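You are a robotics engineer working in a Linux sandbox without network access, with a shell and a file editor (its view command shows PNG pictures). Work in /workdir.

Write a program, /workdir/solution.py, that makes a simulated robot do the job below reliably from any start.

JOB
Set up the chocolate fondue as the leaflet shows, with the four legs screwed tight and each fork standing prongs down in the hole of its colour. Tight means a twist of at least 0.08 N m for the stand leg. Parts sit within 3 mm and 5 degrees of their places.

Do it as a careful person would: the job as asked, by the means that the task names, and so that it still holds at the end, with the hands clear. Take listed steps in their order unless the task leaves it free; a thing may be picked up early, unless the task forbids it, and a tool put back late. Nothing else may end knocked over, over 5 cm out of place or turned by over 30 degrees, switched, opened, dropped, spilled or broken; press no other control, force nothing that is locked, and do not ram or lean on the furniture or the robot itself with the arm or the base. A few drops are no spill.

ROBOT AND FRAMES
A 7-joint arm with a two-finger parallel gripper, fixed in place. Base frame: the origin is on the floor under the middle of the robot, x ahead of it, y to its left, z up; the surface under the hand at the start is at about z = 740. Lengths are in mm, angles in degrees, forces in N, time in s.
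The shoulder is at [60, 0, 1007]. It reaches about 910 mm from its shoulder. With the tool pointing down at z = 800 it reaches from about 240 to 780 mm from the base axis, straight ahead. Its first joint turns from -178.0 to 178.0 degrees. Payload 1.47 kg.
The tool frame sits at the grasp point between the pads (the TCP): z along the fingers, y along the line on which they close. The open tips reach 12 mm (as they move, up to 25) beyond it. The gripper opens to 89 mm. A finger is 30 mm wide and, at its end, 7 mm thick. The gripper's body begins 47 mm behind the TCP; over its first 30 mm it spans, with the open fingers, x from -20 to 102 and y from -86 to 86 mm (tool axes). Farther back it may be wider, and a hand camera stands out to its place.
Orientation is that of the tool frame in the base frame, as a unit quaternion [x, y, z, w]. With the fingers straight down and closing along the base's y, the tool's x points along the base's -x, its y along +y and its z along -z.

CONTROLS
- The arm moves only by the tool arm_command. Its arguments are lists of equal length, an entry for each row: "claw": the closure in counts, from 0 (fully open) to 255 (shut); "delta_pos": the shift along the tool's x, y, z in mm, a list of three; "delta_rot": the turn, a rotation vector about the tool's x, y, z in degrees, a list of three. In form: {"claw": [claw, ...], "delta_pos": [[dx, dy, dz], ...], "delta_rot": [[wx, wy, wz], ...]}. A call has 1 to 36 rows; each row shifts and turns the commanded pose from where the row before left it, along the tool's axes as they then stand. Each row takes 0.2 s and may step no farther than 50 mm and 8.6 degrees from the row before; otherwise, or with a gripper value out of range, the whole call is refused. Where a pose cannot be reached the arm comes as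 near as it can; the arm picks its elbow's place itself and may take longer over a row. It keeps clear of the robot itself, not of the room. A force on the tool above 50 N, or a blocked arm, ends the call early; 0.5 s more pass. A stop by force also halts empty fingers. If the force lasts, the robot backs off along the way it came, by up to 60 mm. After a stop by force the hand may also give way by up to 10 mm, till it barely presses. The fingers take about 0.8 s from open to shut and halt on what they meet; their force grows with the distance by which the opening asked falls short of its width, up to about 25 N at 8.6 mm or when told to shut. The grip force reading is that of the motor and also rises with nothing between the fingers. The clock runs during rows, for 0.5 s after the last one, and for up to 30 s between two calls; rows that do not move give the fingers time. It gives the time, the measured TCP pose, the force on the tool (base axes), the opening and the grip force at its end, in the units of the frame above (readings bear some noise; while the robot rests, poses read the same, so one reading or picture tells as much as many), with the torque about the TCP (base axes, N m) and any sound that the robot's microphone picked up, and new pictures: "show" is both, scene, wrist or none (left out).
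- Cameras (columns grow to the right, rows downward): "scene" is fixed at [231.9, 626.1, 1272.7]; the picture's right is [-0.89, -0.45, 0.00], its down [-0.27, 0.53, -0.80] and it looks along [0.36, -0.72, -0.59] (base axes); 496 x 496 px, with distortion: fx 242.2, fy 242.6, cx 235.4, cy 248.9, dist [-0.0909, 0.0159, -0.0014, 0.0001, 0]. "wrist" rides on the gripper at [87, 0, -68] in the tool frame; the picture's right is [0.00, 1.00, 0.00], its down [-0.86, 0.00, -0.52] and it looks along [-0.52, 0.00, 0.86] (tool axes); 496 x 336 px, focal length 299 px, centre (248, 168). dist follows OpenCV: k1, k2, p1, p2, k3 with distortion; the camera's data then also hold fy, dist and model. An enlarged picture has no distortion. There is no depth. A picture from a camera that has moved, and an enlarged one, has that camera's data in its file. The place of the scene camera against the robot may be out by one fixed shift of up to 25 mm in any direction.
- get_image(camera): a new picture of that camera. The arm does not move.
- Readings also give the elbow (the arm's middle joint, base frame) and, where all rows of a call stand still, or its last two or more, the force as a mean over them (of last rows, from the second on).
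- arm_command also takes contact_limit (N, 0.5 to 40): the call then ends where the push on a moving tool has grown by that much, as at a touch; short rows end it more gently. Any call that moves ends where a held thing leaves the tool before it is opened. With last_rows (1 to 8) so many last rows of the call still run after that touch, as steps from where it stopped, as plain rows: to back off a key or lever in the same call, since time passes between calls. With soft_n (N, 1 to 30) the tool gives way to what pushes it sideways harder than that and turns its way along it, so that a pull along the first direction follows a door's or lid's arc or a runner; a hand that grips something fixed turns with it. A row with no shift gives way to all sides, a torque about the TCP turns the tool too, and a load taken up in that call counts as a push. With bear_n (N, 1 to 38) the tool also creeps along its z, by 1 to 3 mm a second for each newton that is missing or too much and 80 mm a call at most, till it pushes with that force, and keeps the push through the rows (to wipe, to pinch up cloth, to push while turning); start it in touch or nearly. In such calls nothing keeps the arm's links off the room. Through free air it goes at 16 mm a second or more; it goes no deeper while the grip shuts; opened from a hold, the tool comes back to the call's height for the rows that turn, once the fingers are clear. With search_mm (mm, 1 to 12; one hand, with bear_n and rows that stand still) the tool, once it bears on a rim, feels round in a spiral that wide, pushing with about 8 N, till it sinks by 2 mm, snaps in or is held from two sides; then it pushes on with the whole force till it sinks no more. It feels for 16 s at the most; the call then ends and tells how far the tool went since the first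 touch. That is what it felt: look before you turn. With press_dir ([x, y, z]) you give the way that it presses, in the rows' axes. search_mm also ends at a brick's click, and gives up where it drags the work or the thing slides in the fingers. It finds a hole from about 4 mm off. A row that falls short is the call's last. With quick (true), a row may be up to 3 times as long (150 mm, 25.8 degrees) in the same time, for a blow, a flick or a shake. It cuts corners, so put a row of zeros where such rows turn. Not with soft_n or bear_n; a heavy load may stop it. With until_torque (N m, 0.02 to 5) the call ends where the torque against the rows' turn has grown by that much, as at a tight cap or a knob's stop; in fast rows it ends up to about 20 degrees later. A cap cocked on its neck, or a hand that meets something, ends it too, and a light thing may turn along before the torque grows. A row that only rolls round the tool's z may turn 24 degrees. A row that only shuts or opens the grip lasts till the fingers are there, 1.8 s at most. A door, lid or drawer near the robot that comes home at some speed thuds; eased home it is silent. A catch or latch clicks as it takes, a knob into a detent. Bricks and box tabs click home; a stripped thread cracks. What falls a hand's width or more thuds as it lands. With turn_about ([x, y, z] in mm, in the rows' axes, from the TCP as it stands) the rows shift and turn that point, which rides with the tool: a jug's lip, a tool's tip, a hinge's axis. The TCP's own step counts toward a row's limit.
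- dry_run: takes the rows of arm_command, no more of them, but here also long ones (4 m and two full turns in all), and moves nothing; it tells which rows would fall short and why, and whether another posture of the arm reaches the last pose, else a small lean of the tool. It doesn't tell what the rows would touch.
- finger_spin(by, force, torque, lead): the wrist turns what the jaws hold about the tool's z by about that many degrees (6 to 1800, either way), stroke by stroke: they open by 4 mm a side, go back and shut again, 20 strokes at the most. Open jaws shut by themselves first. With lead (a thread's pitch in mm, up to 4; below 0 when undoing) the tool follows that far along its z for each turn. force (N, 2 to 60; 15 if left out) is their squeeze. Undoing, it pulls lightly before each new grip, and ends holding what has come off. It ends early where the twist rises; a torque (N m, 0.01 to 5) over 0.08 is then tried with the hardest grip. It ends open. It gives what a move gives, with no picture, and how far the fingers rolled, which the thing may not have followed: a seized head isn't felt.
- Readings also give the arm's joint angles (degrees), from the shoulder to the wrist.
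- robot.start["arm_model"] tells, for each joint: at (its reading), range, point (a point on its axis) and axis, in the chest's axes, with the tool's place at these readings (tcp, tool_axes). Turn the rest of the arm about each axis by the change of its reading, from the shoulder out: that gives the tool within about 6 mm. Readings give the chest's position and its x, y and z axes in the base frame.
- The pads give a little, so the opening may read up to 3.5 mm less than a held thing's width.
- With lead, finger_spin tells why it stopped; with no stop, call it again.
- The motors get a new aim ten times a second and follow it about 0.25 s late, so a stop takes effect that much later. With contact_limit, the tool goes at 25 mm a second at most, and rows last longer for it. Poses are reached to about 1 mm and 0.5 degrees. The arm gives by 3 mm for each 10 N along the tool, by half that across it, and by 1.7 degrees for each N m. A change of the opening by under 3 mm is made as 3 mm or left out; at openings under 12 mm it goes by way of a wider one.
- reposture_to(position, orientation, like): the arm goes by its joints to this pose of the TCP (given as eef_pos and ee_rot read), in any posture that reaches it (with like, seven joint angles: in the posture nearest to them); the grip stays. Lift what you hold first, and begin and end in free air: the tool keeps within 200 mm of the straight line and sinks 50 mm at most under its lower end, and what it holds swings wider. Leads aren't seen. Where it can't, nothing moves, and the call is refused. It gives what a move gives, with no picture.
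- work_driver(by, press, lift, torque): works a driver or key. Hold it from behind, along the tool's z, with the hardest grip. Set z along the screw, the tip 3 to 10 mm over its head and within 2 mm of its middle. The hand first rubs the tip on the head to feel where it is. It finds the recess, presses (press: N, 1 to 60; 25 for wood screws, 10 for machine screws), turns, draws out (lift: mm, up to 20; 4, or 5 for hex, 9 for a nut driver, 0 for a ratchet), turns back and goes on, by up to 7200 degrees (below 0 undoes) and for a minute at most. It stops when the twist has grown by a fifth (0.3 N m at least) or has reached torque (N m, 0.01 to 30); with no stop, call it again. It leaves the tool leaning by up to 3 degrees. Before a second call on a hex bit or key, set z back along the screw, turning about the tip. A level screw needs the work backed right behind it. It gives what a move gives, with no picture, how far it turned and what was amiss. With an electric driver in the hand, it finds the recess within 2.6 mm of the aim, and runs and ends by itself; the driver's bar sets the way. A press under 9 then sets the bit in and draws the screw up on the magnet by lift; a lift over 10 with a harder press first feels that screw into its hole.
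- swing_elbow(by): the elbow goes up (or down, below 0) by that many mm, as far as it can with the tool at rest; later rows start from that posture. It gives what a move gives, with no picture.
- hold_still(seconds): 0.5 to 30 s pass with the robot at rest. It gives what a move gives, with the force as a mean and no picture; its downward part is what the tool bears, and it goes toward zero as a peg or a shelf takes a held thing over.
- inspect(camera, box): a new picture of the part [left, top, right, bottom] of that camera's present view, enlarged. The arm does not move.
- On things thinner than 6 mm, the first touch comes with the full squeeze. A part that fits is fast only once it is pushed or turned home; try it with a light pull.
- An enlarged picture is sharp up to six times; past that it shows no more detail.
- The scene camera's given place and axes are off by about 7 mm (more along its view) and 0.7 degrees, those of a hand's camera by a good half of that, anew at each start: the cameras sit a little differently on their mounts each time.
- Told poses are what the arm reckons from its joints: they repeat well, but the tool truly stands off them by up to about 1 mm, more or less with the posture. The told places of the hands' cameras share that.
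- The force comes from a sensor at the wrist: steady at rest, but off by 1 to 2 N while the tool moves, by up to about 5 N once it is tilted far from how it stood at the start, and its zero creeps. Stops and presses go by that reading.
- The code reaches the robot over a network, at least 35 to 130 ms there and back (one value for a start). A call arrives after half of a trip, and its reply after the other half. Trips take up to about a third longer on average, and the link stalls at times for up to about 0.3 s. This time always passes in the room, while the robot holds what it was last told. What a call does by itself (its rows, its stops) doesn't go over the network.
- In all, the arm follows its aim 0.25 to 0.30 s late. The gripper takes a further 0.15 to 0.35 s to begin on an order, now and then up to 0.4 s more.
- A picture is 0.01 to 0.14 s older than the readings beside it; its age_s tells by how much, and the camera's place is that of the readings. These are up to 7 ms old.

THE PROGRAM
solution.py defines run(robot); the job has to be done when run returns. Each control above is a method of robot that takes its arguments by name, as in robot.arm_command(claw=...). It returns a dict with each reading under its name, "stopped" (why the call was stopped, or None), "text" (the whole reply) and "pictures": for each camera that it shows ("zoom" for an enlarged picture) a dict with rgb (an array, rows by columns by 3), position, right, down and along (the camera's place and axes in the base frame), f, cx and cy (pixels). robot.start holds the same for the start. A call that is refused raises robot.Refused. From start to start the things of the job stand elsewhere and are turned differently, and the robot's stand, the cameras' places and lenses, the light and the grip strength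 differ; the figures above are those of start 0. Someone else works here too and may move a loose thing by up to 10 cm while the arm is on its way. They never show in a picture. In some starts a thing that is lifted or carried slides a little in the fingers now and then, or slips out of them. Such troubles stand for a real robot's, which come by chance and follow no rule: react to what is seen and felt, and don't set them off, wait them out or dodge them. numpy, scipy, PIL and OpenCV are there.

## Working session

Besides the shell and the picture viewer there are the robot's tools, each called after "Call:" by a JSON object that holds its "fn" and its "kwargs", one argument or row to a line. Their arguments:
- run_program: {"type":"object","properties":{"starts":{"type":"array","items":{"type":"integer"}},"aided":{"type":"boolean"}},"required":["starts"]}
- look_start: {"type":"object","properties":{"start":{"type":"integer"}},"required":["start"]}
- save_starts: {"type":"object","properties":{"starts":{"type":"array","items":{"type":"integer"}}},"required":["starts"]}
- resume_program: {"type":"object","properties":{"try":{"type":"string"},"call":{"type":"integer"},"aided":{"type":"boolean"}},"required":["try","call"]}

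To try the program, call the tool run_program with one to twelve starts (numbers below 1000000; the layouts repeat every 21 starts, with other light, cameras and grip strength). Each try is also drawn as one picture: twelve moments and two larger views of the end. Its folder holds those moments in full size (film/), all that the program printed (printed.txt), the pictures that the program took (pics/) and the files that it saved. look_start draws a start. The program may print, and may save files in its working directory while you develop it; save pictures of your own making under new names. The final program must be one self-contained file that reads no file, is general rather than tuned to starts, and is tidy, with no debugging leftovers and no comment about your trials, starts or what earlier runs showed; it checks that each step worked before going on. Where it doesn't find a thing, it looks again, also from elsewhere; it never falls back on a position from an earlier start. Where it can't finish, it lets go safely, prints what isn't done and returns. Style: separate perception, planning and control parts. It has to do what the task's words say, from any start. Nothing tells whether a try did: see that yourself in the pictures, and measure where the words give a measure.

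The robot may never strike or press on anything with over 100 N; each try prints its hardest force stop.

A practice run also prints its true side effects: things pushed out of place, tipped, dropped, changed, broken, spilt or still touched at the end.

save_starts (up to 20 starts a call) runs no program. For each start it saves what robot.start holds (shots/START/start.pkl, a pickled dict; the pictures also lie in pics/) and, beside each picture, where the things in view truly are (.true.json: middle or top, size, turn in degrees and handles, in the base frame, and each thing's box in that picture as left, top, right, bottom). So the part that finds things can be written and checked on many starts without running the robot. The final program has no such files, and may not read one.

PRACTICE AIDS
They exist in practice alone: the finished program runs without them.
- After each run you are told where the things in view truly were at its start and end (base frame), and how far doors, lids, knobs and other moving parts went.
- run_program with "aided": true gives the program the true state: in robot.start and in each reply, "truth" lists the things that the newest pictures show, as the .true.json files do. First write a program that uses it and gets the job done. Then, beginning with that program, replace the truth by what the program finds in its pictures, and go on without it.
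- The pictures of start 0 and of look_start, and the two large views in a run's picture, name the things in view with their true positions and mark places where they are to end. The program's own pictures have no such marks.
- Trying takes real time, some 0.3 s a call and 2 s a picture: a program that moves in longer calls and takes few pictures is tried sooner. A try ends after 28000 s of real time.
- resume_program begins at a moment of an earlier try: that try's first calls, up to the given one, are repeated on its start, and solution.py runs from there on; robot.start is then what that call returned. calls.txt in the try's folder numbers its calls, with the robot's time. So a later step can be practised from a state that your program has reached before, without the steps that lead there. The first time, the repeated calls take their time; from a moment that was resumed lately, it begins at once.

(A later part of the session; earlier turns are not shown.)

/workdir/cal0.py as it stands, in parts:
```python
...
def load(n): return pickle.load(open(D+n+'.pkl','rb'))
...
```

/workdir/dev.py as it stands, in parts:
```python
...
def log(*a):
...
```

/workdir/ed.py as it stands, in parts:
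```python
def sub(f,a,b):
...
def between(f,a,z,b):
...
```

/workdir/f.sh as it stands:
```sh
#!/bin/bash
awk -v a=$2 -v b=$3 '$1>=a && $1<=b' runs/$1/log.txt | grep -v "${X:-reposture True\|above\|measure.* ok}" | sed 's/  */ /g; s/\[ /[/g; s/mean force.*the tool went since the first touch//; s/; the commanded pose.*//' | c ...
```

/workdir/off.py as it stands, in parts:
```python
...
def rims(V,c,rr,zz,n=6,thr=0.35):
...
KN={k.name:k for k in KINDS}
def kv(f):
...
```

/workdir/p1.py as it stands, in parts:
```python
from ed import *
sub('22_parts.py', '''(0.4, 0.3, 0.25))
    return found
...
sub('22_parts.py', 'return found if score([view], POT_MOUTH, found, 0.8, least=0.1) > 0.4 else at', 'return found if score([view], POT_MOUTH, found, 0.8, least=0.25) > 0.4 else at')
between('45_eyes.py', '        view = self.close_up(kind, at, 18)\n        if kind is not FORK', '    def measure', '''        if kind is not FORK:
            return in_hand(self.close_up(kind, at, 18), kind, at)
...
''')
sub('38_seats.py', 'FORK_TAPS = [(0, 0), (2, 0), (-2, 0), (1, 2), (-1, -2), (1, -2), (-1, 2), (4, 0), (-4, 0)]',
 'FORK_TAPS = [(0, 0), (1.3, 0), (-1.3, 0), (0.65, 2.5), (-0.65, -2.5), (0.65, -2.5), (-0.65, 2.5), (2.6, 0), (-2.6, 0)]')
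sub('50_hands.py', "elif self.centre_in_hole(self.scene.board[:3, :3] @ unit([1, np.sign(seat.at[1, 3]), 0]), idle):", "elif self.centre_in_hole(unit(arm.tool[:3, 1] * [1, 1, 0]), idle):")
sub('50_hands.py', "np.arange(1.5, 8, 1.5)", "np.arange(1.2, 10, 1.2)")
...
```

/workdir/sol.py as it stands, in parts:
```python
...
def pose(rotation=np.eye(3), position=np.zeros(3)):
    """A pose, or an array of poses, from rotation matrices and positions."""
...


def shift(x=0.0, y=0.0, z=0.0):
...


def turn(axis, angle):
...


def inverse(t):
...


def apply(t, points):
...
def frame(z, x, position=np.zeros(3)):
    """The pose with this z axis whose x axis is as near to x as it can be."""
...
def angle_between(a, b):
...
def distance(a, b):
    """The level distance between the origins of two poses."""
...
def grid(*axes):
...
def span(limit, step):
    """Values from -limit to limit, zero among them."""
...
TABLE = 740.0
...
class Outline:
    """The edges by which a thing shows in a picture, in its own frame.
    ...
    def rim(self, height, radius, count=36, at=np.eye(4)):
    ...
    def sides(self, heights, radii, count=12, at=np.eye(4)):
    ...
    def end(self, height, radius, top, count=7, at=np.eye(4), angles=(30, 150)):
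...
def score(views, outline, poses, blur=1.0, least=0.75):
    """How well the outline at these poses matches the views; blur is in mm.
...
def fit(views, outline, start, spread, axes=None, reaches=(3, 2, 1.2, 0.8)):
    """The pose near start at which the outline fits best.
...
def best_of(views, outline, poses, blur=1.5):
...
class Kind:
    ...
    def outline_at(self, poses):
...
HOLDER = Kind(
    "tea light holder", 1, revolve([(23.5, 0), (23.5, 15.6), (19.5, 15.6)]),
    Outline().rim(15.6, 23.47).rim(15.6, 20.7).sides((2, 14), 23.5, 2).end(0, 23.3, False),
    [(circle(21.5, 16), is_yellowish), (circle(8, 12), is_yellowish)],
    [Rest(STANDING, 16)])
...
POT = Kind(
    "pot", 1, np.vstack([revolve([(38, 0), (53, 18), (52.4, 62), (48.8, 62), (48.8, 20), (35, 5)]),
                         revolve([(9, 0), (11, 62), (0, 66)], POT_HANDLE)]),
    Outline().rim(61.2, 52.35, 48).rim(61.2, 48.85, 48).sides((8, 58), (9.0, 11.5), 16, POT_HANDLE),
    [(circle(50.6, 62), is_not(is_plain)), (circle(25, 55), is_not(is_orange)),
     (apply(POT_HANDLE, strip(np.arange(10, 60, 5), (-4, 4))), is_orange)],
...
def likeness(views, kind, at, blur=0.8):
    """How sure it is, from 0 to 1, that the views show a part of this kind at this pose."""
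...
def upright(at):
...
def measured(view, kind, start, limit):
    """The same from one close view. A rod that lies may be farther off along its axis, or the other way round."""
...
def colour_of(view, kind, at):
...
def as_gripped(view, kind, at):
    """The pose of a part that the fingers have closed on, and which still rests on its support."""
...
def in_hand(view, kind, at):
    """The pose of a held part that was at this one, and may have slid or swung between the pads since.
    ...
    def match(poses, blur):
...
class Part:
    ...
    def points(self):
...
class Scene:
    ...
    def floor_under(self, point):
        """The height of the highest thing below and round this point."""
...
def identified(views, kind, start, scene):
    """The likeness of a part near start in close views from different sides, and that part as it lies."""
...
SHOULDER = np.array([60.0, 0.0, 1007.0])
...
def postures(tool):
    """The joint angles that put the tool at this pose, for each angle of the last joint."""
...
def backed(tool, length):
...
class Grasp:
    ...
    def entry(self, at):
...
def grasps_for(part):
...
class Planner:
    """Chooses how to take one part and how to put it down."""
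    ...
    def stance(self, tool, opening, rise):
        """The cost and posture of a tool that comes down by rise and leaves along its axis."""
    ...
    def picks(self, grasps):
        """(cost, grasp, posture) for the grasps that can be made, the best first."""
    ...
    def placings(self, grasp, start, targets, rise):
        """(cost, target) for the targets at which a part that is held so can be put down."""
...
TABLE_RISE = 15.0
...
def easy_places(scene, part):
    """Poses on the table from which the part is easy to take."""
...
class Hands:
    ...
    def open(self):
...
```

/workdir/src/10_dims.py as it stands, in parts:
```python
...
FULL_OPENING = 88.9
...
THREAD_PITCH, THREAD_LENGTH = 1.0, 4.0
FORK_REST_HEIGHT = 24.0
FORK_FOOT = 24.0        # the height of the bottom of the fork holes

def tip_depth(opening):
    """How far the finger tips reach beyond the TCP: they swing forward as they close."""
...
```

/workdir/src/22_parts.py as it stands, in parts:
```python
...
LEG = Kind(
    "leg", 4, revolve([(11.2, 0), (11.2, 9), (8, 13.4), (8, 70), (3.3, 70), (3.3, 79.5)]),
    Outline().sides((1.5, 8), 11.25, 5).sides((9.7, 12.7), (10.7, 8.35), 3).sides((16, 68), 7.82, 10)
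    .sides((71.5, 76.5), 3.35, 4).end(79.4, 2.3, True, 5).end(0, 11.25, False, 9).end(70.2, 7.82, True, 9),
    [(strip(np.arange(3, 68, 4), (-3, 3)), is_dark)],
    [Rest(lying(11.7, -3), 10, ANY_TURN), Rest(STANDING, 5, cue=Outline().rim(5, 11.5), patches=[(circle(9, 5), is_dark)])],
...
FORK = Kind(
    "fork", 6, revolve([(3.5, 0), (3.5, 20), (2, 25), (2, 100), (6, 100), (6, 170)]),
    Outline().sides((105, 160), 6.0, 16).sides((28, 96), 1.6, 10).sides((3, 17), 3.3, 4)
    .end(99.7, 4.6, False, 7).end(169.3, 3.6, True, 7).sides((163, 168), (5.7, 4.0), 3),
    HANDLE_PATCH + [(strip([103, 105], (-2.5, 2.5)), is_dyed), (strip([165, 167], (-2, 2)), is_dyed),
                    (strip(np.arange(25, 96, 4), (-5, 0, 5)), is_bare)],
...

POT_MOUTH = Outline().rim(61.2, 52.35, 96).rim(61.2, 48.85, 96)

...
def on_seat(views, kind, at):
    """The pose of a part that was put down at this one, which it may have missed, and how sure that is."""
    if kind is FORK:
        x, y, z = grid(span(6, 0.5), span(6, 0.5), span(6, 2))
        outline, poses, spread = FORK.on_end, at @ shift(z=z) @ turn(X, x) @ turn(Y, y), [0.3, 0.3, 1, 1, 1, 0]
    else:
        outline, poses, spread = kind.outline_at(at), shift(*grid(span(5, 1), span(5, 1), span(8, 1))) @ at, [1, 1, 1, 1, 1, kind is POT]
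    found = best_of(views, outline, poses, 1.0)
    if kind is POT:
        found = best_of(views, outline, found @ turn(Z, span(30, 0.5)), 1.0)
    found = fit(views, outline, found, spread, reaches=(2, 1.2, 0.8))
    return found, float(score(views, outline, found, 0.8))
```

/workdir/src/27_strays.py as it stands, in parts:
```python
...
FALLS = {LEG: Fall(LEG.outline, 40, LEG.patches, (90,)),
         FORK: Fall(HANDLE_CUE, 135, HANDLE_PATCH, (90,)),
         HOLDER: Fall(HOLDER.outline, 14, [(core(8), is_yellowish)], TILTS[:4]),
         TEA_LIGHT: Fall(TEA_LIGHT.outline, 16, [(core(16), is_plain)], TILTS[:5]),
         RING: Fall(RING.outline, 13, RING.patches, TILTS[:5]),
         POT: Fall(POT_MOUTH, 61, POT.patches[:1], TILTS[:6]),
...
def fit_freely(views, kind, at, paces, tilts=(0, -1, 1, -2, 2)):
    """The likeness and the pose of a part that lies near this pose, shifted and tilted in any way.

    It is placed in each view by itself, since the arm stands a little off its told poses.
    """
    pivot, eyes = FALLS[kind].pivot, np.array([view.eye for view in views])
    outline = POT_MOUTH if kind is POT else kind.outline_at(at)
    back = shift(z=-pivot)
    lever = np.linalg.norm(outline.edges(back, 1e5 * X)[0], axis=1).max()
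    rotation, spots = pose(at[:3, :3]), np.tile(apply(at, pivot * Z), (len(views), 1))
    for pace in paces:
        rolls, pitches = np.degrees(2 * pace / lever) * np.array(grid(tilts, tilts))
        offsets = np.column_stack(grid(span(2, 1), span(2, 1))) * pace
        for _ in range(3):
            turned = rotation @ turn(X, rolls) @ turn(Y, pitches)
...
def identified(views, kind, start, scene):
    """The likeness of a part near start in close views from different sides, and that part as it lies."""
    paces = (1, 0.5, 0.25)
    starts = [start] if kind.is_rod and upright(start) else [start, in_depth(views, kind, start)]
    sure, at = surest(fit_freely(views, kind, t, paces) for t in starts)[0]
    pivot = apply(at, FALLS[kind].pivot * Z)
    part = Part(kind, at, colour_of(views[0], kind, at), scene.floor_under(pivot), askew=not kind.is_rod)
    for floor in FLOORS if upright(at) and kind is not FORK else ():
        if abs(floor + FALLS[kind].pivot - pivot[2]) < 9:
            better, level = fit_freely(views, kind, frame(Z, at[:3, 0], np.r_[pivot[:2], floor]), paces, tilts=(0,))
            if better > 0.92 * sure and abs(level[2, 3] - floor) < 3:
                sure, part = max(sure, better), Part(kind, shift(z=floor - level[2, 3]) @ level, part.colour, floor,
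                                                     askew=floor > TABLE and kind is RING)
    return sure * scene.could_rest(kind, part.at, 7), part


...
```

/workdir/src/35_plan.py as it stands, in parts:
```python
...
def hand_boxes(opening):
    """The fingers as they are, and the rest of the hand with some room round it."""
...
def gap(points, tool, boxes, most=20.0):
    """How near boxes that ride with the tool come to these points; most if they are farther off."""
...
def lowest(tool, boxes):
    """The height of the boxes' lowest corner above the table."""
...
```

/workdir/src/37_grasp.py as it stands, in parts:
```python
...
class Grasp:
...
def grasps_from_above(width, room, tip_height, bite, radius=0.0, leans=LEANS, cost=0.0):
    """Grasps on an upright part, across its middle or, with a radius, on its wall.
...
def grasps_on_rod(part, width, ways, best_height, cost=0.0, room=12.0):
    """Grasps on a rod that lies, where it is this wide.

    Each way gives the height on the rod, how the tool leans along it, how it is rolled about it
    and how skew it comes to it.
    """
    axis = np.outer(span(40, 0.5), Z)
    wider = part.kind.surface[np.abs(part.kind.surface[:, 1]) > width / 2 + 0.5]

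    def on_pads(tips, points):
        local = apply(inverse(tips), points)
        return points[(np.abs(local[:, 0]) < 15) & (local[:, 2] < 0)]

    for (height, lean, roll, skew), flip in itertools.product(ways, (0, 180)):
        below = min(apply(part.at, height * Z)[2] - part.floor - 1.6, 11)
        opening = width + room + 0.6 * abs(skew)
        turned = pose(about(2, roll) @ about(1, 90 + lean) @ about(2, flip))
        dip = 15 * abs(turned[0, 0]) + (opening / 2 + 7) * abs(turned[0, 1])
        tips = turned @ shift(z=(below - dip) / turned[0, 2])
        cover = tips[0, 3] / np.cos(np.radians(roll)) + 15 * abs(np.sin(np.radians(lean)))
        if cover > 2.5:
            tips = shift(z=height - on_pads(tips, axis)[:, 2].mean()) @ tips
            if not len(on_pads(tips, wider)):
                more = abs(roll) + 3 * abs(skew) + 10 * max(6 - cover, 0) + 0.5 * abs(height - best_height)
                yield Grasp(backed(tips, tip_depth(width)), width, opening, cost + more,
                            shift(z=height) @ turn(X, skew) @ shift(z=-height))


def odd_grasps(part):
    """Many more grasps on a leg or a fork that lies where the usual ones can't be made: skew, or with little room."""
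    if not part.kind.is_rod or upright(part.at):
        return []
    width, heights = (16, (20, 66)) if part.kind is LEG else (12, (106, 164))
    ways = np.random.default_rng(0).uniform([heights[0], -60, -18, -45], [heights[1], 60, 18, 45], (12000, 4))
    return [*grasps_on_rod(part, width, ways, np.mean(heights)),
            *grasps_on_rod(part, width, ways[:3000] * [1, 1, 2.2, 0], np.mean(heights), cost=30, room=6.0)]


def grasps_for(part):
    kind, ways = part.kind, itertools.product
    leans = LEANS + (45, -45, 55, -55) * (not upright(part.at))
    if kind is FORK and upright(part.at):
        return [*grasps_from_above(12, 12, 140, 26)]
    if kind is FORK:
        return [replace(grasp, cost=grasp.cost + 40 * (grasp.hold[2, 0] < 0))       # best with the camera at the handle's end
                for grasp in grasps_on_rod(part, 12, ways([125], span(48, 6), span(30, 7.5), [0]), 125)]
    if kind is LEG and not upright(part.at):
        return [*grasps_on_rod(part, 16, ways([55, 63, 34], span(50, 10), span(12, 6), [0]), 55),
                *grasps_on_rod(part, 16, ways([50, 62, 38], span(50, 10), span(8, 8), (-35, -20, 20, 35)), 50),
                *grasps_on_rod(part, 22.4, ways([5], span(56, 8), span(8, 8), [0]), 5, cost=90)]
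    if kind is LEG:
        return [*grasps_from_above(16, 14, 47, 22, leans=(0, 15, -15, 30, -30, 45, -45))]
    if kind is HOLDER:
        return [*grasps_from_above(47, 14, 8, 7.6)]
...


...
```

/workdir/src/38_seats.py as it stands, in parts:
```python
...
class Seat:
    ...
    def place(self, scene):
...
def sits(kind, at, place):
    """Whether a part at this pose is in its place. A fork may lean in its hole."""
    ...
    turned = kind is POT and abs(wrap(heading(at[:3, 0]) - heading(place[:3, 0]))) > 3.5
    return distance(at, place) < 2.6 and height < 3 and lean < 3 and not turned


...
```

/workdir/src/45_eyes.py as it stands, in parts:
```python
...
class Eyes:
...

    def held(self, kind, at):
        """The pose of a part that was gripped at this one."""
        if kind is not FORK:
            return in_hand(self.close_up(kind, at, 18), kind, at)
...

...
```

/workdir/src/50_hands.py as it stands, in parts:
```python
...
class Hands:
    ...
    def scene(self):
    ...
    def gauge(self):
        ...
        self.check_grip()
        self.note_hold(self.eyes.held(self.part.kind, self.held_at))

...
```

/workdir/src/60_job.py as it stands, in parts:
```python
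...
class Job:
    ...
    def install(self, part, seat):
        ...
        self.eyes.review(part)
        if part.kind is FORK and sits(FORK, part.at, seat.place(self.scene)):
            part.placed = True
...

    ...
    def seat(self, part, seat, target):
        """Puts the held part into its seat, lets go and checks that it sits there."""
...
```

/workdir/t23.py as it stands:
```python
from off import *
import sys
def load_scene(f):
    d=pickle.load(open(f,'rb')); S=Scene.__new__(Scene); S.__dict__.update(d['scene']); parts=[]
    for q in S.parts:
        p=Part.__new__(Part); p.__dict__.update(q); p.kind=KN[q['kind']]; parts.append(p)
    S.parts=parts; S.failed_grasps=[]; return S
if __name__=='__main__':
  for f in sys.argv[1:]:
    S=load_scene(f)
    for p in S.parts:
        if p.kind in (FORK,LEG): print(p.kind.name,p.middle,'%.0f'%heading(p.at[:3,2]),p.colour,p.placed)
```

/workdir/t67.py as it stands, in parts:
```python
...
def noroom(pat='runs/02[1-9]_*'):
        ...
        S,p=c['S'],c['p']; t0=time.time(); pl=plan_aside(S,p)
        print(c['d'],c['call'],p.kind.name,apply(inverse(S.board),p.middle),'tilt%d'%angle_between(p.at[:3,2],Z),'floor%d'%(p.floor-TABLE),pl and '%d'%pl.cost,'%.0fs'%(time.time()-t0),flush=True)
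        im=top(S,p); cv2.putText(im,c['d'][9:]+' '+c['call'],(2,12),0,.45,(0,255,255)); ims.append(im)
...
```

```bash
cd /workdir && grep -h "on_seat tea light holder" runs/02[1-6]*/log.txt | cut -c30-75 | sed 's/  */ /g' | tr '\n' ';'; cat sv.py; python3 sv.py 3 0.9 runs/025_start1002/v024_seat.pkl runs/025_start1002/v025_seat.pkl runs/025_start1001/v039_exam.pkl runs/025_start1001/v040_exam.pkl runs/025_start1001/v041_exam.pkl runs/025_start1001/v042_exam.pkl
```

```text
 holder [ 0.1 1. -0. ] [-0.1 0.3 0. ] 0.60; holder [ 0.1 -0.6 0.8] [ 0.1 -0.1 0. ] 0.70; holder [ 0.6 -0.5 0. ] [-0.7 -0.4 -0. ] 0.68; holder [1.2 0.5 0.7] [-0.3 -0.3 -0. ] 0.60 ['; holder [1.1 0.4 0.8] [ 0.2 -0.3 -0. ] 0.69 ['; holder [-0.4 0.1 -2.2] [3.5 0.6 0. ] 0.61 ['; holder [ 0.1 -0.2 -2.3] [ 2.1 -1.8 0. ] 0.61; holder [-0.3 -0.1 0.2] [0.1 0. 0. ] 0.63 ['; holder [ 0.9 0.3 -0. ] [-0.3 -0.1 -0. ] 0.68; holder [ 1.4 1.1 -1.9] [ 2.1 -1.6 0. ] 0.65; holder [-0.5 -0.5 0.2] [-0.3 0. -0. ] 0.65; holder [ 1.1 -0.2 -2.2] [ 0.6 -2.9 -0. ] 0.68; holder [ 0. -0. -2.2] [ 2. -1.4 -0. ] 0.57; holder [-0.4 -0. -3.2] [ 1.7 -1.4 -0. ] 0.61; holder [1.3 0.3 1.1] [-0. -0.4 -0. ] 0.67 ['; holder [-0.1 0.3 -2.2] [2.9 1.7 0. ] 0.65 ['; holder [-0.9 -0.2 -4.4] [ 1.3 -0.5 -0. ] 0.60; holder [-0.2 0.9 -2.4] [ 2.3 -1.6 -0. ] 0.51; holder [-0.7 -1. -6.3] [ 0.5 -0.1 -0. ] 0.59; holder [-1.2 0.1 -4.4] [1.7 1.2 0. ] 0.60 ['; holder [-0.2 1.1 0.1] [0.1 0. 0. ] 0.64 ['; holder [-0.3 -0.5 -3.5] [ 0.5 -2.9 -0. ] 0.62; holder [1. 0.3 0. ] [-0.2 0.1 0. ] 0.61 ['; holder [ 1.9 -0. 0.4] [0.4 0.6 0. ] 0.67 ['; holder [0.4 0.4 0.7] [ 0.2 -0.2 0. ] 0.69 ['; holder [-0.1 0.1 -2.7] [ 2.4 -0.8 -0. ] 0.59; holder [-0.9 -0.3 -1.5] [-1.1 0.5 -0. ] 0.58; holder [ 1. -0.4 1.3] [-1.1 -0.3 -0. ] 0.65;from off import *
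import sys
cols,sc=int(sys.argv[1]),float(sys.argv[2]); ims=[]
for f in sys.argv[3:]:
    v=kv(f); im=draw(v,[] if os.environ.get('RAW') else [(outline_of(n,t),t) for n,t in v.items],sc=sc); cv2.putText(im,os.path.basename(f)[1:-4],(2,12),0,.45,(0,255,255)); ims.append(im)
tile(ims,cols)
```

View /workdir/v/a.png

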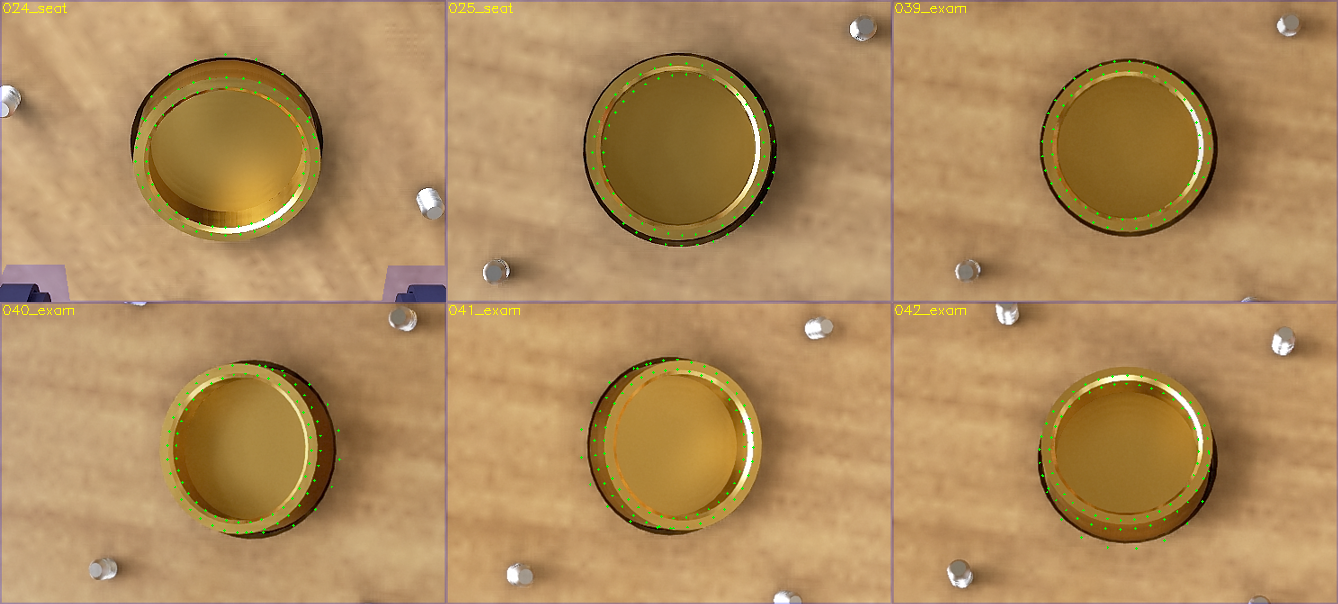

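```bash
cd /workdir && cat > t68.py <<'EOF'
from off import *
import re
# all holder seat views
C=[]
for d in sorted(glob.glob('runs/02[1-6]*')):
    for l in open(d+'/log.txt'):
        if 'on_seat' in l:
            m=re.match(r'.*on_seat (.*?) \[([^\]]*)\] \[([^\]]*)\] ([-\d.]+) (\[.*?\])(.*)',l)
            C.append(dict(d=d,kind=m.group(1),off=np.array(m.group(2).split(),float),rot=np.array(m.group(3).split(),float),s=float(m.group(4)),f=['%s/%s_seat.pkl'%(d,n) for n in re.findall(r'v\d+',m.group(5))],T=m.group(6)))
pickle.dump(C,open('seats.pkl','wb'))
for k in KN:
    c=[x for x in C if x['kind']==k]
    if not c: continue
    o=np.array([x['off'] for x in c]); r=np.array([np.hypot(*x['rot'][:2]) for x in c])
    print(k,len(c),'xy',np.percentile(np.hypot(o[:,0],o[:,1]),[50,90,100]),'z',np.percentile(o[:,2],[0,10,50,90,100]),'lean',np.percentile(r,[50,90,100]),'s',np.percentile([x['s'] for x in c],[0,10,50]))
    if k not in('fork','leg','tea light holder'):
        for x in c:
            if np.hypot(*x['off'][:2])>2.3 or abs(x['off'][2])>2.5 or np.hypot(*x['rot'][:2])>2.5: print('    ',x['f'][0][5:-9],x['off'],x['rot'],x['s'],x['T'][:60])
H=[x for x in C if x['kind']=='tea light holder' and abs(x['off'][2])<1 and np.hypot(*x['rot'][:2])<.6]
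for x in H[:6]:
    V=[kv(f) for f in x['f']]; at=V[0].items[0][1]
    print(rims(V,at,np.arange(17,26.5,.1),np.arange(2,18,.25),7))
EOF
python3 t68.py
```

```text
pot 15 xy [1.2  1.9  2.69] z [-0.2  -0.16  0.3   1.22  1.6 ] lean [0.32 1.47 1.56] s [0.73 0.78 0.82]
     021_start109/v241 [1.8 2.  1.6] [ 1.3 -0.5  1.8] 0.8  T[ue pot [ 0.9  1.5 -0.4] y-43.0 t0]
lid 23 xy [2.2  3.55 3.58] z [-0.2   0.12  0.5   0.94  1.7 ] lean [0.2  0.35 0.64] s [0.61 0.63 0.73]
     021_start108/v142 [-1.9 -2.9  0.6] [ 0.1 -0.  -0. ] 0.74  T[holder [  -0.8   -1.2 -141.2] y-164.0 t0] T[ light [  -0.
     021_start113/v101 [ 1.1 -3.3  0.3] [-0.   0.3 -0. ] 0.64  T[holder [   2.4   -0.6 -141.3] y-167.0 t0] T[ light [   3.
     021_start113/v112 [-0.2 -2.9  0.6] [ 0. -0. -0.] 0.61  T[t ring [  1.5  -1.7 -66.3] y-47.0 t0] T[ot lid [ 2.5 -3.7
     021_start113/v123 [ 1.1 -3.4  0.4] [-0.   0.2  0. ] 0.63  T[t ring [  2.7  -1.6 -66.3] y-48.0 t0] T[ot lid [ 2.7 -3.6
     021_start113/v134 [ 1.1 -3.4  0.7] [-0.1  0.1  0. ] 0.62  T[t ring [  2.4  -1.6 -66.3] y-48.0 t0] T[ot lid [ 2.4 -3.6
     021_start116/v107 [-3.  -0.4  0.5] [ 0.2 -0.1  0. ] 0.75  T[holder [  -1.9    0.9 -141.2] y64.0 t0] T[ light [  -1.9 
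     021_start119/v121 [-0.5 -2.6  0.2] [ 0.   0.1 -0. ] 0.73  T[holder [  -0.5    0.9 -141.3] y109.0 t0] T[ light [   0.5
     025_start124/v103 [-0.2 -2.8  1. ] [0.2 0.  0. ] 0.76  T[holder [  -0.3    0.2 -141.5] y92.0 t0] T[ light [   0.7 
     025_start153/v113 [3.2 1.6 0.7] [ 0.3  0.1 -0. ] 0.72  T[holder [   2.3    3.  -141.1] y40.0 t0] T[ light [   2.3 
     025_start154/v126 [-0.2 -3.3  1.3] [0.4 0.1 0. ] 0.71  T[holder [   1.5   -1.6 -140.5] y-81.0 t0] T[ light [   1.5
ring 13 xy [0.6  0.96 1.25] z [-0.6  -0.4  -0.2   0.38  1.4 ] lean [0.64 1.07 1.6 ] s [0.63 0.71 0.73]
dish 85 xy [0.81 1.41 2.  ] z [-1.6  -0.7   0.    0.76  3.3 ] lean [0.64 1.48 2.34] s [0.63 0.68 0.73]
     021_start113/v167 [0.3 0.3 3.3] [ 1.8 -1.5 -0. ] 0.67  T[g dish [2.4 1.6 3.2] y68.0 t7]
tea light holder 28 xy [0.94 1.31 1.9 ] z [-6.3  -3.77 -0.75  0.8   1.3 ] lean [0.97 2.95 3.55] s [0.51 0.59 0.62]
tea light 20 xy [0.9  1.93 2.13] z [-0.5 -0.3  0.2  1.   2. ] lean [0.43 0.74 1.17] s [0.7  0.74 0.77]
fork 310 xy [0.3  0.67 1.2 ] z [-8.2  -6.4   0.6   5.01  8.2 ] lean [4.17 7.46 9.  ] s [0.   0.09 0.33]
leg 66 xy [0.58 0.77 4.34] z [-7.4  -1.25 -0.2   2.1   4.8 ] lean [0.22 0.42 0.89] s [0.07 0.64 0.69]
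[(23.4, 15.5, 0.87), (24.1, 6.0, 0.84), (24.2, 4.25, 0.83), (19.7, 14.25, 0.81), (23.7, 11.25, 0.8), (20.7, 15.75, 0.73), (19.4, 17.75, 0.68)]
[(23.5, 15.5, 0.89), (23.7, 11.0, 0.71), (19.7, 14.25, 0.7), (23.9, 8.25, 0.7), (24.2, 4.25, 0.67), (24.4, 2.0, 0.64), (20.7, 15.75, 0.63)]
[(23.6, 15.5, 0.8), (24.6, 5.75, 0.75), (24.5, 7.25, 0.74), (19.7, 14.5, 0.67), (23.7, 5.0, 0.66), (24.1, 10.5, 0.65), (24.6, 3.25, 0.64)]
[(23.4, 15.5, 1.04), (24.1, 4.25, 0.89), (24.0, 5.75, 0.86), (19.7, 14.5, 0.85), (23.8, 8.5, 0.85), (23.6, 11.5, 0.84), (20.7, 15.75, 0.8)]
[(24.9, 4.75, 0.77), (23.8, 16.5, 0.75), (25.3, 6.0, 0.75), (23.9, 15.0, 0.73), (24.3, 10.25, 0.7), (19.7, 14.5, 0.67), (24.0, 4.25, 0.63)]
[(23.4, 15.5, 1.06), (24.2, 4.5, 0.93), (23.9, 8.25, 0.9), (19.7, 14.5, 0.88), (24.0, 7.0, 0.88), (23.7, 11.0, 0.87), (20.8, 15.5, 0.79)]
```

```bash
cd /workdir && cat > t69.py <<'EOF'
from off import *
import sol
C=pickle.load(open('seats.pkl','rb'))
def os2(views, kind, at, zs):
    outline, poses, spread = kind.outline_at(at), shift(*grid(span(5, 1), span(5, 1), zs)) @ at, [1, 1, 1, 1, 1, kind is POT]
    found = best_of(views, outline, poses, 1.0)
    found = fit(views, outline, found, spread, reaches=(2, 1.2, 0.8))
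    return found, float(score(views, outline, found, 0.8))
H=[x for x in C if x['kind']=='tea light holder']
for x in H:
    x['V']=[kv(f) for f in x['f']]; r=x['V'][0].items[0][1]; x['at']=pose(position=r[:3,3]-x['off'])
O0=HOLDER.outline
O1=Outline().rim(15.6, 23.47).rim(15.6, 20.7).rim(14.35,19.7).sides((2, 14), 23.5, 2).end(0, 23.3, False)
O2=Outline().rim(15.6, 23.47).rim(15.6, 20.7).rim(14.35,19.7)
O3=Outline().rim(15.6, 23.47).rim(14.35,19.7)
E=[kv('runs/025_start1001/v%03d_exam.pkl'%i) for i in range(39,43)]
from t23 import load_scene
S=load_scene('runs/025_start1001/s205.state')
for n,O in enumerate((O0,O1,O2,O3)):
  HOLDER.outline=O
  s,p=identified(E,HOLDER,E[0].items[0][1],S); print('exam',s,p.middle,p.askew)
  for zs in (span(8,1),np.arange(-1,8.1)):
    R=[os2(x['V'],HOLDER,x['at'],zs) for x in H]
    z=np.array([(r[0]-x['at'])[2,3] for r,x in zip(R,H)]); l=[angle_between(r[0][:3,2],Z) for r in R]
    print(n,len(zs),'z',np.percentile(z,[0,10,50,90,100]),'lean',np.percentile(l,[50,90,100]),'s',np.percentile([r[1] for r in R],[0,50]))
EOF
python3 t69.py
```

```text
exam 0.6066424111766952 [427.58 471.12 763.8 ] False
0 17 z [-6.47 -3.88 -0.4   0.75  1.1 ] lean [1.01 2.99 3.46] s [0.52 0.61]
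0 10 z [-2.09 -0.22  0.58  1.23  1.57] lean [0.43 1.7  2.36] s [0.53 0.64]
exam 0.6451988627596683 [427.67 470.84 763.8 ] False
1 17 z [-7.36 -6.42  0.11  1.14  1.63] lean [0.45 1.26 4.16] s [0.56 0.63]
1 10 z [-0.63 -0.18  0.73  1.17  1.63] lean [0.39 1.27 4.16] s [0.56 0.63]
exam 0.6140678965494705 [427.43 471.72 763.8 ] False
2 17 z [-7.84 -7.13  0.01  1.09  1.54] lean [0.56 1.33 2.54] s [0.58 0.62]
2 10 z [-0.64 -0.18  0.54  1.13  1.54] lean [0.36 1.12 2.54] s [0.58 0.63]
exam 0.7080382165875467 [427.6 470.9 763.8] False
3 17 z [-7.66 -2.28  0.18  1.07  1.46] lean [0.38 1.26 2.37] s [0.64 0.69]
3 10 z [-0.66 -0.22  0.46  1.07  1.46] lean [0.37 1.26 2.37] s [0.64 0.69]
```

```bash
cd /workdir && cat > t70.py <<'EOF'
from off import *
import re
O0=HOLDER.outline
O2=Outline().rim(15.6, 23.47).rim(15.6, 20.7).rim(14.35,19.7)
O3=Outline().rim(15.6, 23.47,48).rim(14.35,19.7,48)
F={'held':[], 'grip':[], 'loc':[]}
for d in sorted(glob.glob('runs/02[1-6]*')):
    for f in sorted(glob.glob(d+'/v*_held.pkl')+glob.glob(d+'/v*_grip.pkl')+glob.glob(d+'/v*_loc.pkl'))[:150]:
        p=pickle.load(open(f,'rb'))
        if p['items'][0][0]=='tea light holder' and upright(p['items'][0][1]): F[f.split('_')[-1][:-4]].append(f)
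for tag,fs in F.items():
    R=[]
    for f in fs[:40]:
        v=kv(f); at=v.items[0][1]; row=[]
        T=[t for t in v.truth if 'holder' in t['name']]
        if not T or T[0]['tilt']>3: continue
        for O in (None,O2,O3):
            HOLDER.on_end=O
            r=in_hand(v,HOLDER,at) if tag=='held' else as_gripped(v,HOLDER,at) if tag=='grip' else measured(v,HOLDER,shift(2,-2)@at,6)[0]
            row.append(np.r_[apply(r,HOLDER.middle)-T[0]['centre'],score([v],HOLDER.outline_at(r),r,.8,least=.3),likeness([v],HOLDER,r)])
        R.append(row)
    R=np.array(R); print(tag,len(R))
    for i in range(3): e=np.hypot(R[:,i,0],R[:,i,1]); print('  ',i,'err',np.percentile(e,[50,90,100]),'z',np.percentile(R[:,i,2],[0,50,100]),'s',np.percentile(R[:,i,3],[0,50]),'L',np.percentile(R[:,i,4],[0,50]),'diff',np.percentile(np.hypot(*(R[:,i,:2]-R[:,0,:2]).T),[50,100]))
EOF
python3 t70.py; python3 - <<'EOF'
import pickle,numpy as np
C=pickle.load(open('/workdir/seats.pkl','rb'))
print(sorted(round(x['off'][2],1) for x in C if x['kind']=='dish')[-5:])
EOF
```

```text
held 35
   0 err [1.57 3.91 5.85] z [-5.94 -0.23  6.27] s [0.49 0.65] L [0.48 0.64] diff [0. 0.]
   1 err [1.55 3.68 5.85] z [-4.92 -0.03  6.3 ] s [0.45 0.56] L [0.45 0.56] diff [0.03 3.25]
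   2 err [1.6  3.68 5.58] z [-5.04 -0.05  6.23] s [0.46 0.58] L [0.46 0.58] diff [0.05 1.43]
grip 38
   0 err [1.47 3.22 5.99] z [-5.39 -0.2   5.8 ] s [0.41 0.7 ] L [0.37 0.68] diff [0. 0.]
   1 err [1.47 4.14 6.12] z [-5.39 -0.2   5.8 ] s [0.4  0.58] L [0.35 0.58] diff [0.1  3.09]
   2 err [ 1.4   5.39 10.63] z [-5.39 -0.2   5.8 ] s [0.36 0.61] L [0.36 0.61] diff [0.11 4.94]
loc 38
   0 err [  1.43 134.81 140.46] z [-2.19 -0.2  21.8 ] s [0.24 0.67] L [0.01 0.66] diff [0. 0.]
   1 err [  1.53 134.73 140.47] z [-2.19 -0.2  21.8 ] s [0.21 0.65] L [0.01 0.64] diff [0.06 1.84]
   2 err [  1.53 134.83 141.17] z [-2.19 -0.2  21.8 ] s [0.18 0.78] L [0.01 0.78] diff [0.09 1.89]
[np.float64(1.0), np.float64(1.1), np.float64(1.5), np.float64(1.5), np.float64(3.3)]
```

```bash
cd /workdir && cat > p2.py <<'EOF'
from ed import *
sub('22_parts.py', '''POT_MOUTH = Outline()''', '''HOLDER_RIMS = Outline().rim(15.6, 23.47).rim(14.35, 19.7)
POT_MOUTH = Outline()''')
sub('22_parts.py', '''        outline, poses, spread = kind.outline_at(at), shift(*grid(span(5, 1), span(5, 1), span(8, 1))) @ at, [1, 1, 1, 1, 1, kind is POT]
''', '''        outline = HOLDER_RIMS if kind is HOLDER else kind.outline_at(at)
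        poses, spread = shift(*grid(span(5, 1), span(5, 1), np.arange(-1, 8.1))) @ at, [1, 1, 1, 1, 1, kind is POT]
''')
sub('27_strays.py', "outline = POT_MOUTH if kind is POT else kind.outline_at(at)", "outline = {POT: POT_MOUTH, HOLDER: HOLDER_RIMS}.get(kind, kind.outline_at(at))")
sub('38_seats.py', "return distance(at, place) < 2.6 and height < 3 and lean < 3 and not turned", "return distance(at, place) < 4 and height < 2.6 and lean < 3 and not turned")
sub('60_job.py', "if part.kind is FORK and sits(FORK, part.at, seat.place(self.scene)):", "if part.kind is not LEG and sits(part.kind, part.at, seat.place(self.scene)):")
EOF
python3 p2.py; python3 build.py; ./f.sh 025_start1002 420 480 200 | tail -9; cat > t71.py <<'EOF'
from t67 import *
c=[c for c in noroom('runs/025_start1002')][-1]; S,p=c['S'],c['p']
P=Planner(S,p); G=grasps_for(p); print(len(G), p.points[:,2].min()-TABLE, apply(inverse(S.board),p.at[:3,3]), S.board[:3,:3].T@p.at[:3,2])
for g in G[::9]:
    t=g.entry(p.at); b=hand_boxes(g.opening); print('%.1f %.1f %.1f'%(lowest(t,b),gap(P.points,t,b,10),gap(p.points,t,b,3)),len(postures(t)),end=' | ')
print(len(P.picks(G)))
EOF
python3 t71.py; cat src/35_plan.py | sed -n 1,75p
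```

```text
 435 611.5 SEARCHED tea light [474.5 159.5 763.1] [522.5 125.1 753. ] tilt23 A cpu 115
 435 611.5 FOUND tea light (array([-2.5, 1.1, -6. ]), 'tilt23', '', 'A')
 439 616.4 measure tea light NO 0.12 L0.19 [522.5 125.1 753. ] moved [0. 0. 0.] 0.0 v097
 442 619.3 plan tea light NONE table None cpu 116
 458 639.8 gripped w26.0 [-0.1 -0.9 -0. ] [0. 0. 0.] 0.66 v100
 461 644.8 in_hand w26.0 [0. 0.1 -1.6] [0. 0. -0.] 0.56 0.82 v101 T[ot lid [1.3 -0.4 -0.9] y-178.0 t0]
 471 656.6 lowered 1.3 touch [12. 6. 15. 144. -3. 30. 2.]
 477 664.6 plan tea light NONE table None cpu 118
 477 664.6 TROUBLE there is no room to take it | ['fill', 'install', 'put_aside'] [382.6 164.7 1016.9] w88.7
72 -2.975664703271377 [-112.67   29.75    4.9 ] [ 0.36 -0.18  0.91]
4.9 -0.3 3.0 82 | 2.5 -3.2 3.0 86 | 2.3 -3.8 3.0 86 | 7.7 -2.4 3.0 86 | 4.9 -0.3 3.0 82 | 2.5 -3.2 3.0 80 | 2.3 -3.8 3.0 86 | 7.7 -2.4 3.0 86 | 0


# ======================================================================================
# Planning: clearance and routes
# ======================================================================================

DOWN = turn(X, 180)     # the tool pointing down, its camera toward +x
CLEARANCE = 12.0        # kept by a travelling hand and its load
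ROW_LENGTH, ROW_ANGLE = 30.0, 7.0       # how far it travels and turns in one row
LIFT_OFF = 18.0         # how far it goes straight up at least
LOOSE_TOP = 80.0        # the height of the tallest loose part
ALOFT = 1100.0          # a height at which the arm may change its posture freely
NO_LOAD = np.zeros((0, 2, 3))
ROBOT_BASE = revolve([(80, 0), (80, 350), (0, 350)], shift(*SHOULDER[:2], TABLE), 25)


def hand_boxes(opening):
    """The fingers as they are, and the rest of the hand with some room round it."""
    return np.concatenate([finger_boxes(opening), BODY_BOXES + [[-3], [3]]])


def load_boxes(kind, hold):
    """A held part as a few boxes in the tool frame."""
    points = apply(inverse(hold), kind.surface)
    pieces = np.array_split(points[np.argsort(points[:, np.argmax(np.ptp(points, axis=0))])], 5)
    return np.array([[piece.min(0) - 1, piece.max(0) + 1] for piece in pieces])


def gap(points, tool, boxes, most=20.0):
    """How near boxes that ride with the tool come to these points; most if they are farther off."""
    def beyond(local, low, high):
        return np.maximum(low[:, None] - local, local - high[:, None])

    back, least = inverse(tool), most
    local = back[:3, :3] @ points.T + back[:3, 3:]
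    local = local.compress(beyond(local, boxes[:, 0].min(0), boxes[:, 1].max(0)).max(0) < most, 1)
    for low, high in boxes if local.size else ():
        outside = beyond(local, low, high)
        outside = outside.compress(outside.max(0) < least, 1)
        if outside.size:
            least = min(least, (np.linalg.norm(np.maximum(outside, 0), axis=0) + np.minimum(outside.max(0), 0)).min())
    return least


def lowest(tool, boxes):
    """The height of the boxes' lowest corner above the table."""
    return apply(tool, corners(boxes).reshape(-1, 3))[:, 2].min() - TABLE


def arm_is_clear(points, joints):
    """Whether the forearm and the wrist keep away from the table and from these points."""
    tool, origins, _ = chain(joints)
    spine = [origins[3], origins[4], apply(tool, -HAND[2] * Z), apply(tool, -190 * Z)]
    balls = np.vstack([np.linspace(a, b, count) for a, b, count in zip(spine, spine[1:], (6, 3, 3))]
                      + [apply(tool, [-260 * Z])])
    near = points[points[:, 2] > balls[:, 2].min() - 70]
    return balls[:, 2].min() > TABLE + 70 and not np.any(np.linalg.norm(near[:, None] - balls, axis=-1) < 68)


def backed(tool, length):
    return tool @ shift(z=-length)


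class Sweep:
    """A way from one pose to another on an arc round the robot, on which the tool turns one way or the other."""

    def __init__(self, start, goal, way):
        quaternion = Rotation.from_matrix((goal @ inverse(start))[:3, :3]).as_quat()
        twist = wrap(2 * np.degrees(np.arctan2(quaternion[2], quaternion[3])))
        self.start, self.swing = start, rotation_vector(turn(Z, -twist) @ goal @ inverse(start))
        self.a, self.b = start[:3, 3] - SHOULDER, goal[:3, 3] - SHOULDER
        self.arc = wrap(heading(self.b) - heading(self.a))
        self.yaw = sorted((twist - 360, twist, twist + 360), key=lambda angle: abs(angle - self.arc))[way]
        self.angle = np.hypot(self.yaw, np.linalg.norm(self.swing))
```

```bash
cd /workdir && cat > p3.py <<'EOF'
from ed import *
sub('37_grasp.py', "> width / 2 + 0.5]", "> max(width / 2 + 0.5, 4)]")
between('37_grasp.py', 'def odd_grasps', 'def grasps_for', '''def grasps_end_to_end(part, low, high, reach, cost):
    """Grasps on the ends of the piece of a rod between these heights, with the tips this far past its axis at most."""
    height = apply(part.at, np.outer([low - 7, high + 7], Z))[:, 2].min() - part.floor
    for roll, aside, flip in itertools.product(span(40, 5), span(10, 2), (0, 180)):
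        tips = turn(Z, roll) @ frame(X, Y) @ shift(aside) @ turn(Z, flip)
        beyond = min((height - 1.6 - tips[0, 3] - 15 * abs(tips[0, 0])) / tips[0, 2], reach)
        if beyond >= min(reach, 0):
            hold = shift(z=(low + high) / 2) @ backed(tips, tip_depth(high - low) - beyond)
            yield Grasp(hold, high - low, min(high - low + 12, FULL_OPENING), cost + abs(roll) + abs(aside))


def odd_grasps(part):
    """Many more grasps on a leg or a fork that lies where the usual ones can't be made, as beside a wall."""
    if not part.kind.is_rod or upright(part.at):
        return []

    def ways(low, high, count, roll, skew):
        limits = np.array([60, roll, skew])
        return np.random.default_rng(0).uniform([low, *-limits], [high, *limits], (count, 4))

    width, heights = (16, (20, 66)) if part.kind is LEG else (12, (106, 164))
    grasps = [*grasps_on_rod(part, width, ways(*heights, 8000, 18, 45), np.mean(heights)),
              *grasps_on_rod(part, width, ways(*heights, 2000, 40, 0), np.mean(heights), cost=30, room=6.0)]
    if part.kind is LEG:
        return [*grasps, *grasps_end_to_end(part, 0, 79.5, 6, cost=30)]
    return [*grasps, *grasps_on_rod(part, 4, ways(0, 86, 2000, 25, 0), 70, cost=30, room=9.0),
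            *grasps_end_to_end(part, 100, 170, -2.6, cost=80)]


''')
sub('45_eyes.py', '''    def held(self, kind, at):
        """The pose of a part that was gripped at this one."""
        if kind is not FORK:''', '''    def held(self, kind, at, width):
        """The pose of a part that was gripped at this one, where it is this wide."""
        if kind is not FORK or width != HANDLE_WIDTH:''')
sub('50_hands.py', "self.eyes.held(self.part.kind, self.held_at)", "self.eyes.held(self.part.kind, self.held_at, self.grasp.width)")
sub('10_dims.py', "FORK_REST_HEIGHT = 24.0\n", "HANDLE_WIDTH = 12.0     # of a fork\nFORK_REST_HEIGHT = 24.0\n")
sub('37_grasp.py', "else (12, (106, 164))", "else (HANDLE_WIDTH, (106, 164))")
sub('37_grasp.py', "grasps_from_above(12, 12, 140, 26)", "grasps_from_above(HANDLE_WIDTH, 12, 140, 26)")
sub('37_grasp.py', "grasps_on_rod(part, 12, ways", "grasps_on_rod(part, HANDLE_WIDTH, ways")
sub('27_strays.py', '''    pivot = apply(at, FALLS[kind].pivot * Z)
    part = Part(kind, at, colour_of(views[0], kind, at), scene.floor_under(pivot), askew=not kind.is_rod)
''', '''    pivot = apply(at, FALLS[kind].pivot * Z)
    sunk = 0 if kind.is_rod else np.clip(TABLE - apply(at, kind.surface)[:, 2].min(), 0, 5)
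    part = Part(kind, shift(z=sunk) @ at, colour_of(views[0], kind, at), scene.floor_under(pivot), askew=not kind.is_rod)
''')
EOF
python3 p3.py; python3 build.py; sed -i "s/pl and '%d'%pl.cost/pl and 'c%d w%d'%(pl.cost,pl.grasp.width)/" t67.py; python3 t67.py
```

```text
022_start128 970 leg [ 97.97 135.64   9.39] tilt93 floor4 None 2s
022_start130 909 leg [ -63.63 -433.99    9.68] tilt93 floor0 c82 w16 4s
022_start133 695 fork [-48.24 206.44  24.02] tilt89 floor19 c84 w12 8s
022_start136 259 fork [-37.45 178.3    4.26] tilt87 floor0 c156 w70 9s
022_start136 642 fork [-76.5  353.49  24.  ] tilt89 floor9 c82 w12 1s
022_start136 712 fork [-81.22 352.32  24.  ] tilt89 floor9 c70 w12 39s
024_start142 861 fork [137.78 254.47  14.85] tilt91 floor7 None 8s
024_start148 830 fork [108.76  11.09  13.04] tilt89 floor0 None 28s
025_start1001 235 tea light holder [ 0.51  0.62 18.8 ] tilt3 floor0 None 0s
025_start1001 336 tea light holder [-2.08  0.66 19.43] tilt1 floor21 None 0s
025_start1002 167 tea light holder [-0.63 -0.69 17.46] tilt0 floor0 None 0s
025_start1002 477 tea light [-109.42   28.14   13.13] tilt23 floor0 None 0s
025_start123 1388 fork [ 96.78 198.44  22.33] tilt94 floor1 None 43s
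025_start153 272 leg [ 119.25 -408.78   10.  ] tilt92 floor0 c34 w16 4s
026_start2008 753 fork [-101.04 -162.98    6.31] tilt90 floor0 c36 w12 0s
```

```bash
cd /workdir && cat > t71.py <<'EOF'
from t67 import *
from collections import Counter
for pat in sys.argv[1:]:
  c=[c for c in noroom('runs/'+pat)][-1]; S,p=c['S'],c['p']
  P=Planner(S,p); G=grasps_for(p)+odd_grasps(p); print(pat,len(G), p.middle, np.linalg.norm(p.middle-SHOULDER))
  why=Counter()
  for g in G[::3]:
    t=g.entry(p.at); b=hand_boxes(g.opening)
    near=P.points[P.tree.query_ball_point(t[:3,3],250)]
    why[(g.width,'low' if lowest(t,b)<.8 else 'gap' if gap(near,t,b,3)<1.2 else 'own' if gap(p.points,t,b,3)<=2 else 'reach' if not len(postures(t)) else 'way/arm' if P.stance(t,g.opening,0)[1] is None else 'OK')]+=1
  print(sorted(why.items()))
  K=P.picks(G); E=easy_places(S,p); print(len(K),len(E),[(int(k[0]),k[1].width,len(list(P.placings(k[1],k[1].entry(p.at),E,TABLE_RISE)))) for k in K[:8]])
EOF
python3 t71.py 024_start142 024_start148 025_start123; ./f.sh 026_start2008 600 760 200 | grep -v "tap\|wiggle" | tail -14
```

```text
024_start142 8820 [435.82 662.75 755.06] 802.4685332246443
[((4, 'gap'), 816), ((4, 'low'), 95), ((12.0, 'gap'), 1754), ((12.0, 'low'), 192), ((70, 'gap'), 83)]
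0 9 []
024_start148 23470 [608.54 427.34 752.86] 740.3406676298051
[((4, 'gap'), 1034), ((4, 'low'), 184), ((4, 'own'), 1), ((4, 'reach'), 93), ((12.0, 'gap'), 5573), ((12.0, 'low'), 792), ((12.0, 'reach'), 27), ((70, 'gap'), 118), ((70, 'reach'), 1), ((70, 'way/arm'), 1)]
1 9 [(151, 4, 0)]
025_start123 23482 [730.51 278.57 762.85] 766.0204051676228
[((4, 'gap'), 1182), ((4, 'low'), 118), ((4, 'own'), 4), ((4, 'reach'), 8), ((12.0, 'gap'), 5718), ((12.0, 'low'), 674), ((70, 'gap'), 124)]
0 18 []
 668 969.4 gripped w26.8 [-0.3 -0.5 -0. ] [0. 0. 0.] 0.69 v078
 671 973.8 in_hand w26.8 [0. 0.1 0.2] [-0. 0. -0.] 0.69 0.67 v079 T[t ring [0.6 0.4 0.4] y-87.0 t0]
 677 982.2 lowered -0.4 touch [-26. 25. -10. 120. 6. 35. -10.]
 683 990.8 plan fork NONE END None cpu 131
 699 1013.9 gripped w46.4 [-0.8 -0.6 0. ] [0. 0. 0.] 0.78 v082
 702 1018.3 in_hand w46.4 [0. 0.2 -0.3] [0. -0. -0.] 0.78 0.77 v083 T[holder [1.1 1.1 0.2] y-155.0 t0]
 712 1030.3 lowered 0.2 touch [0. 15. -1. 135. 0. 30. -30.]
 718 1038.8 plan fork NONE END None cpu 135
 734 1061.2 gripped w7.9 [-1.5 0.5 -0. ] [0. 0. 0.] 0.57 v086
 737 1065.4 in_hand w7.9 [-0. 0.5 0.6] [-0.3 -0. -0. ] 0.53 0.51 v087 T[ue pot [0.3 1.5 -0.2] y22.0 t1]
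 747 1077.5 lowered 0.1 touch [-3. -13. 7. 163. 3. 30. -8.]
 753 1085.8 plan fork NONE END None cpu 139
 753 1085.8 TROUBLE there is no room to take it | ['fill', 'install', 'put_aside'] [341.2 -56.1 1028.1] w88.7
 759 1093.7 track [-0.1 0.1] -0.02 s0.58 n465 v090
```

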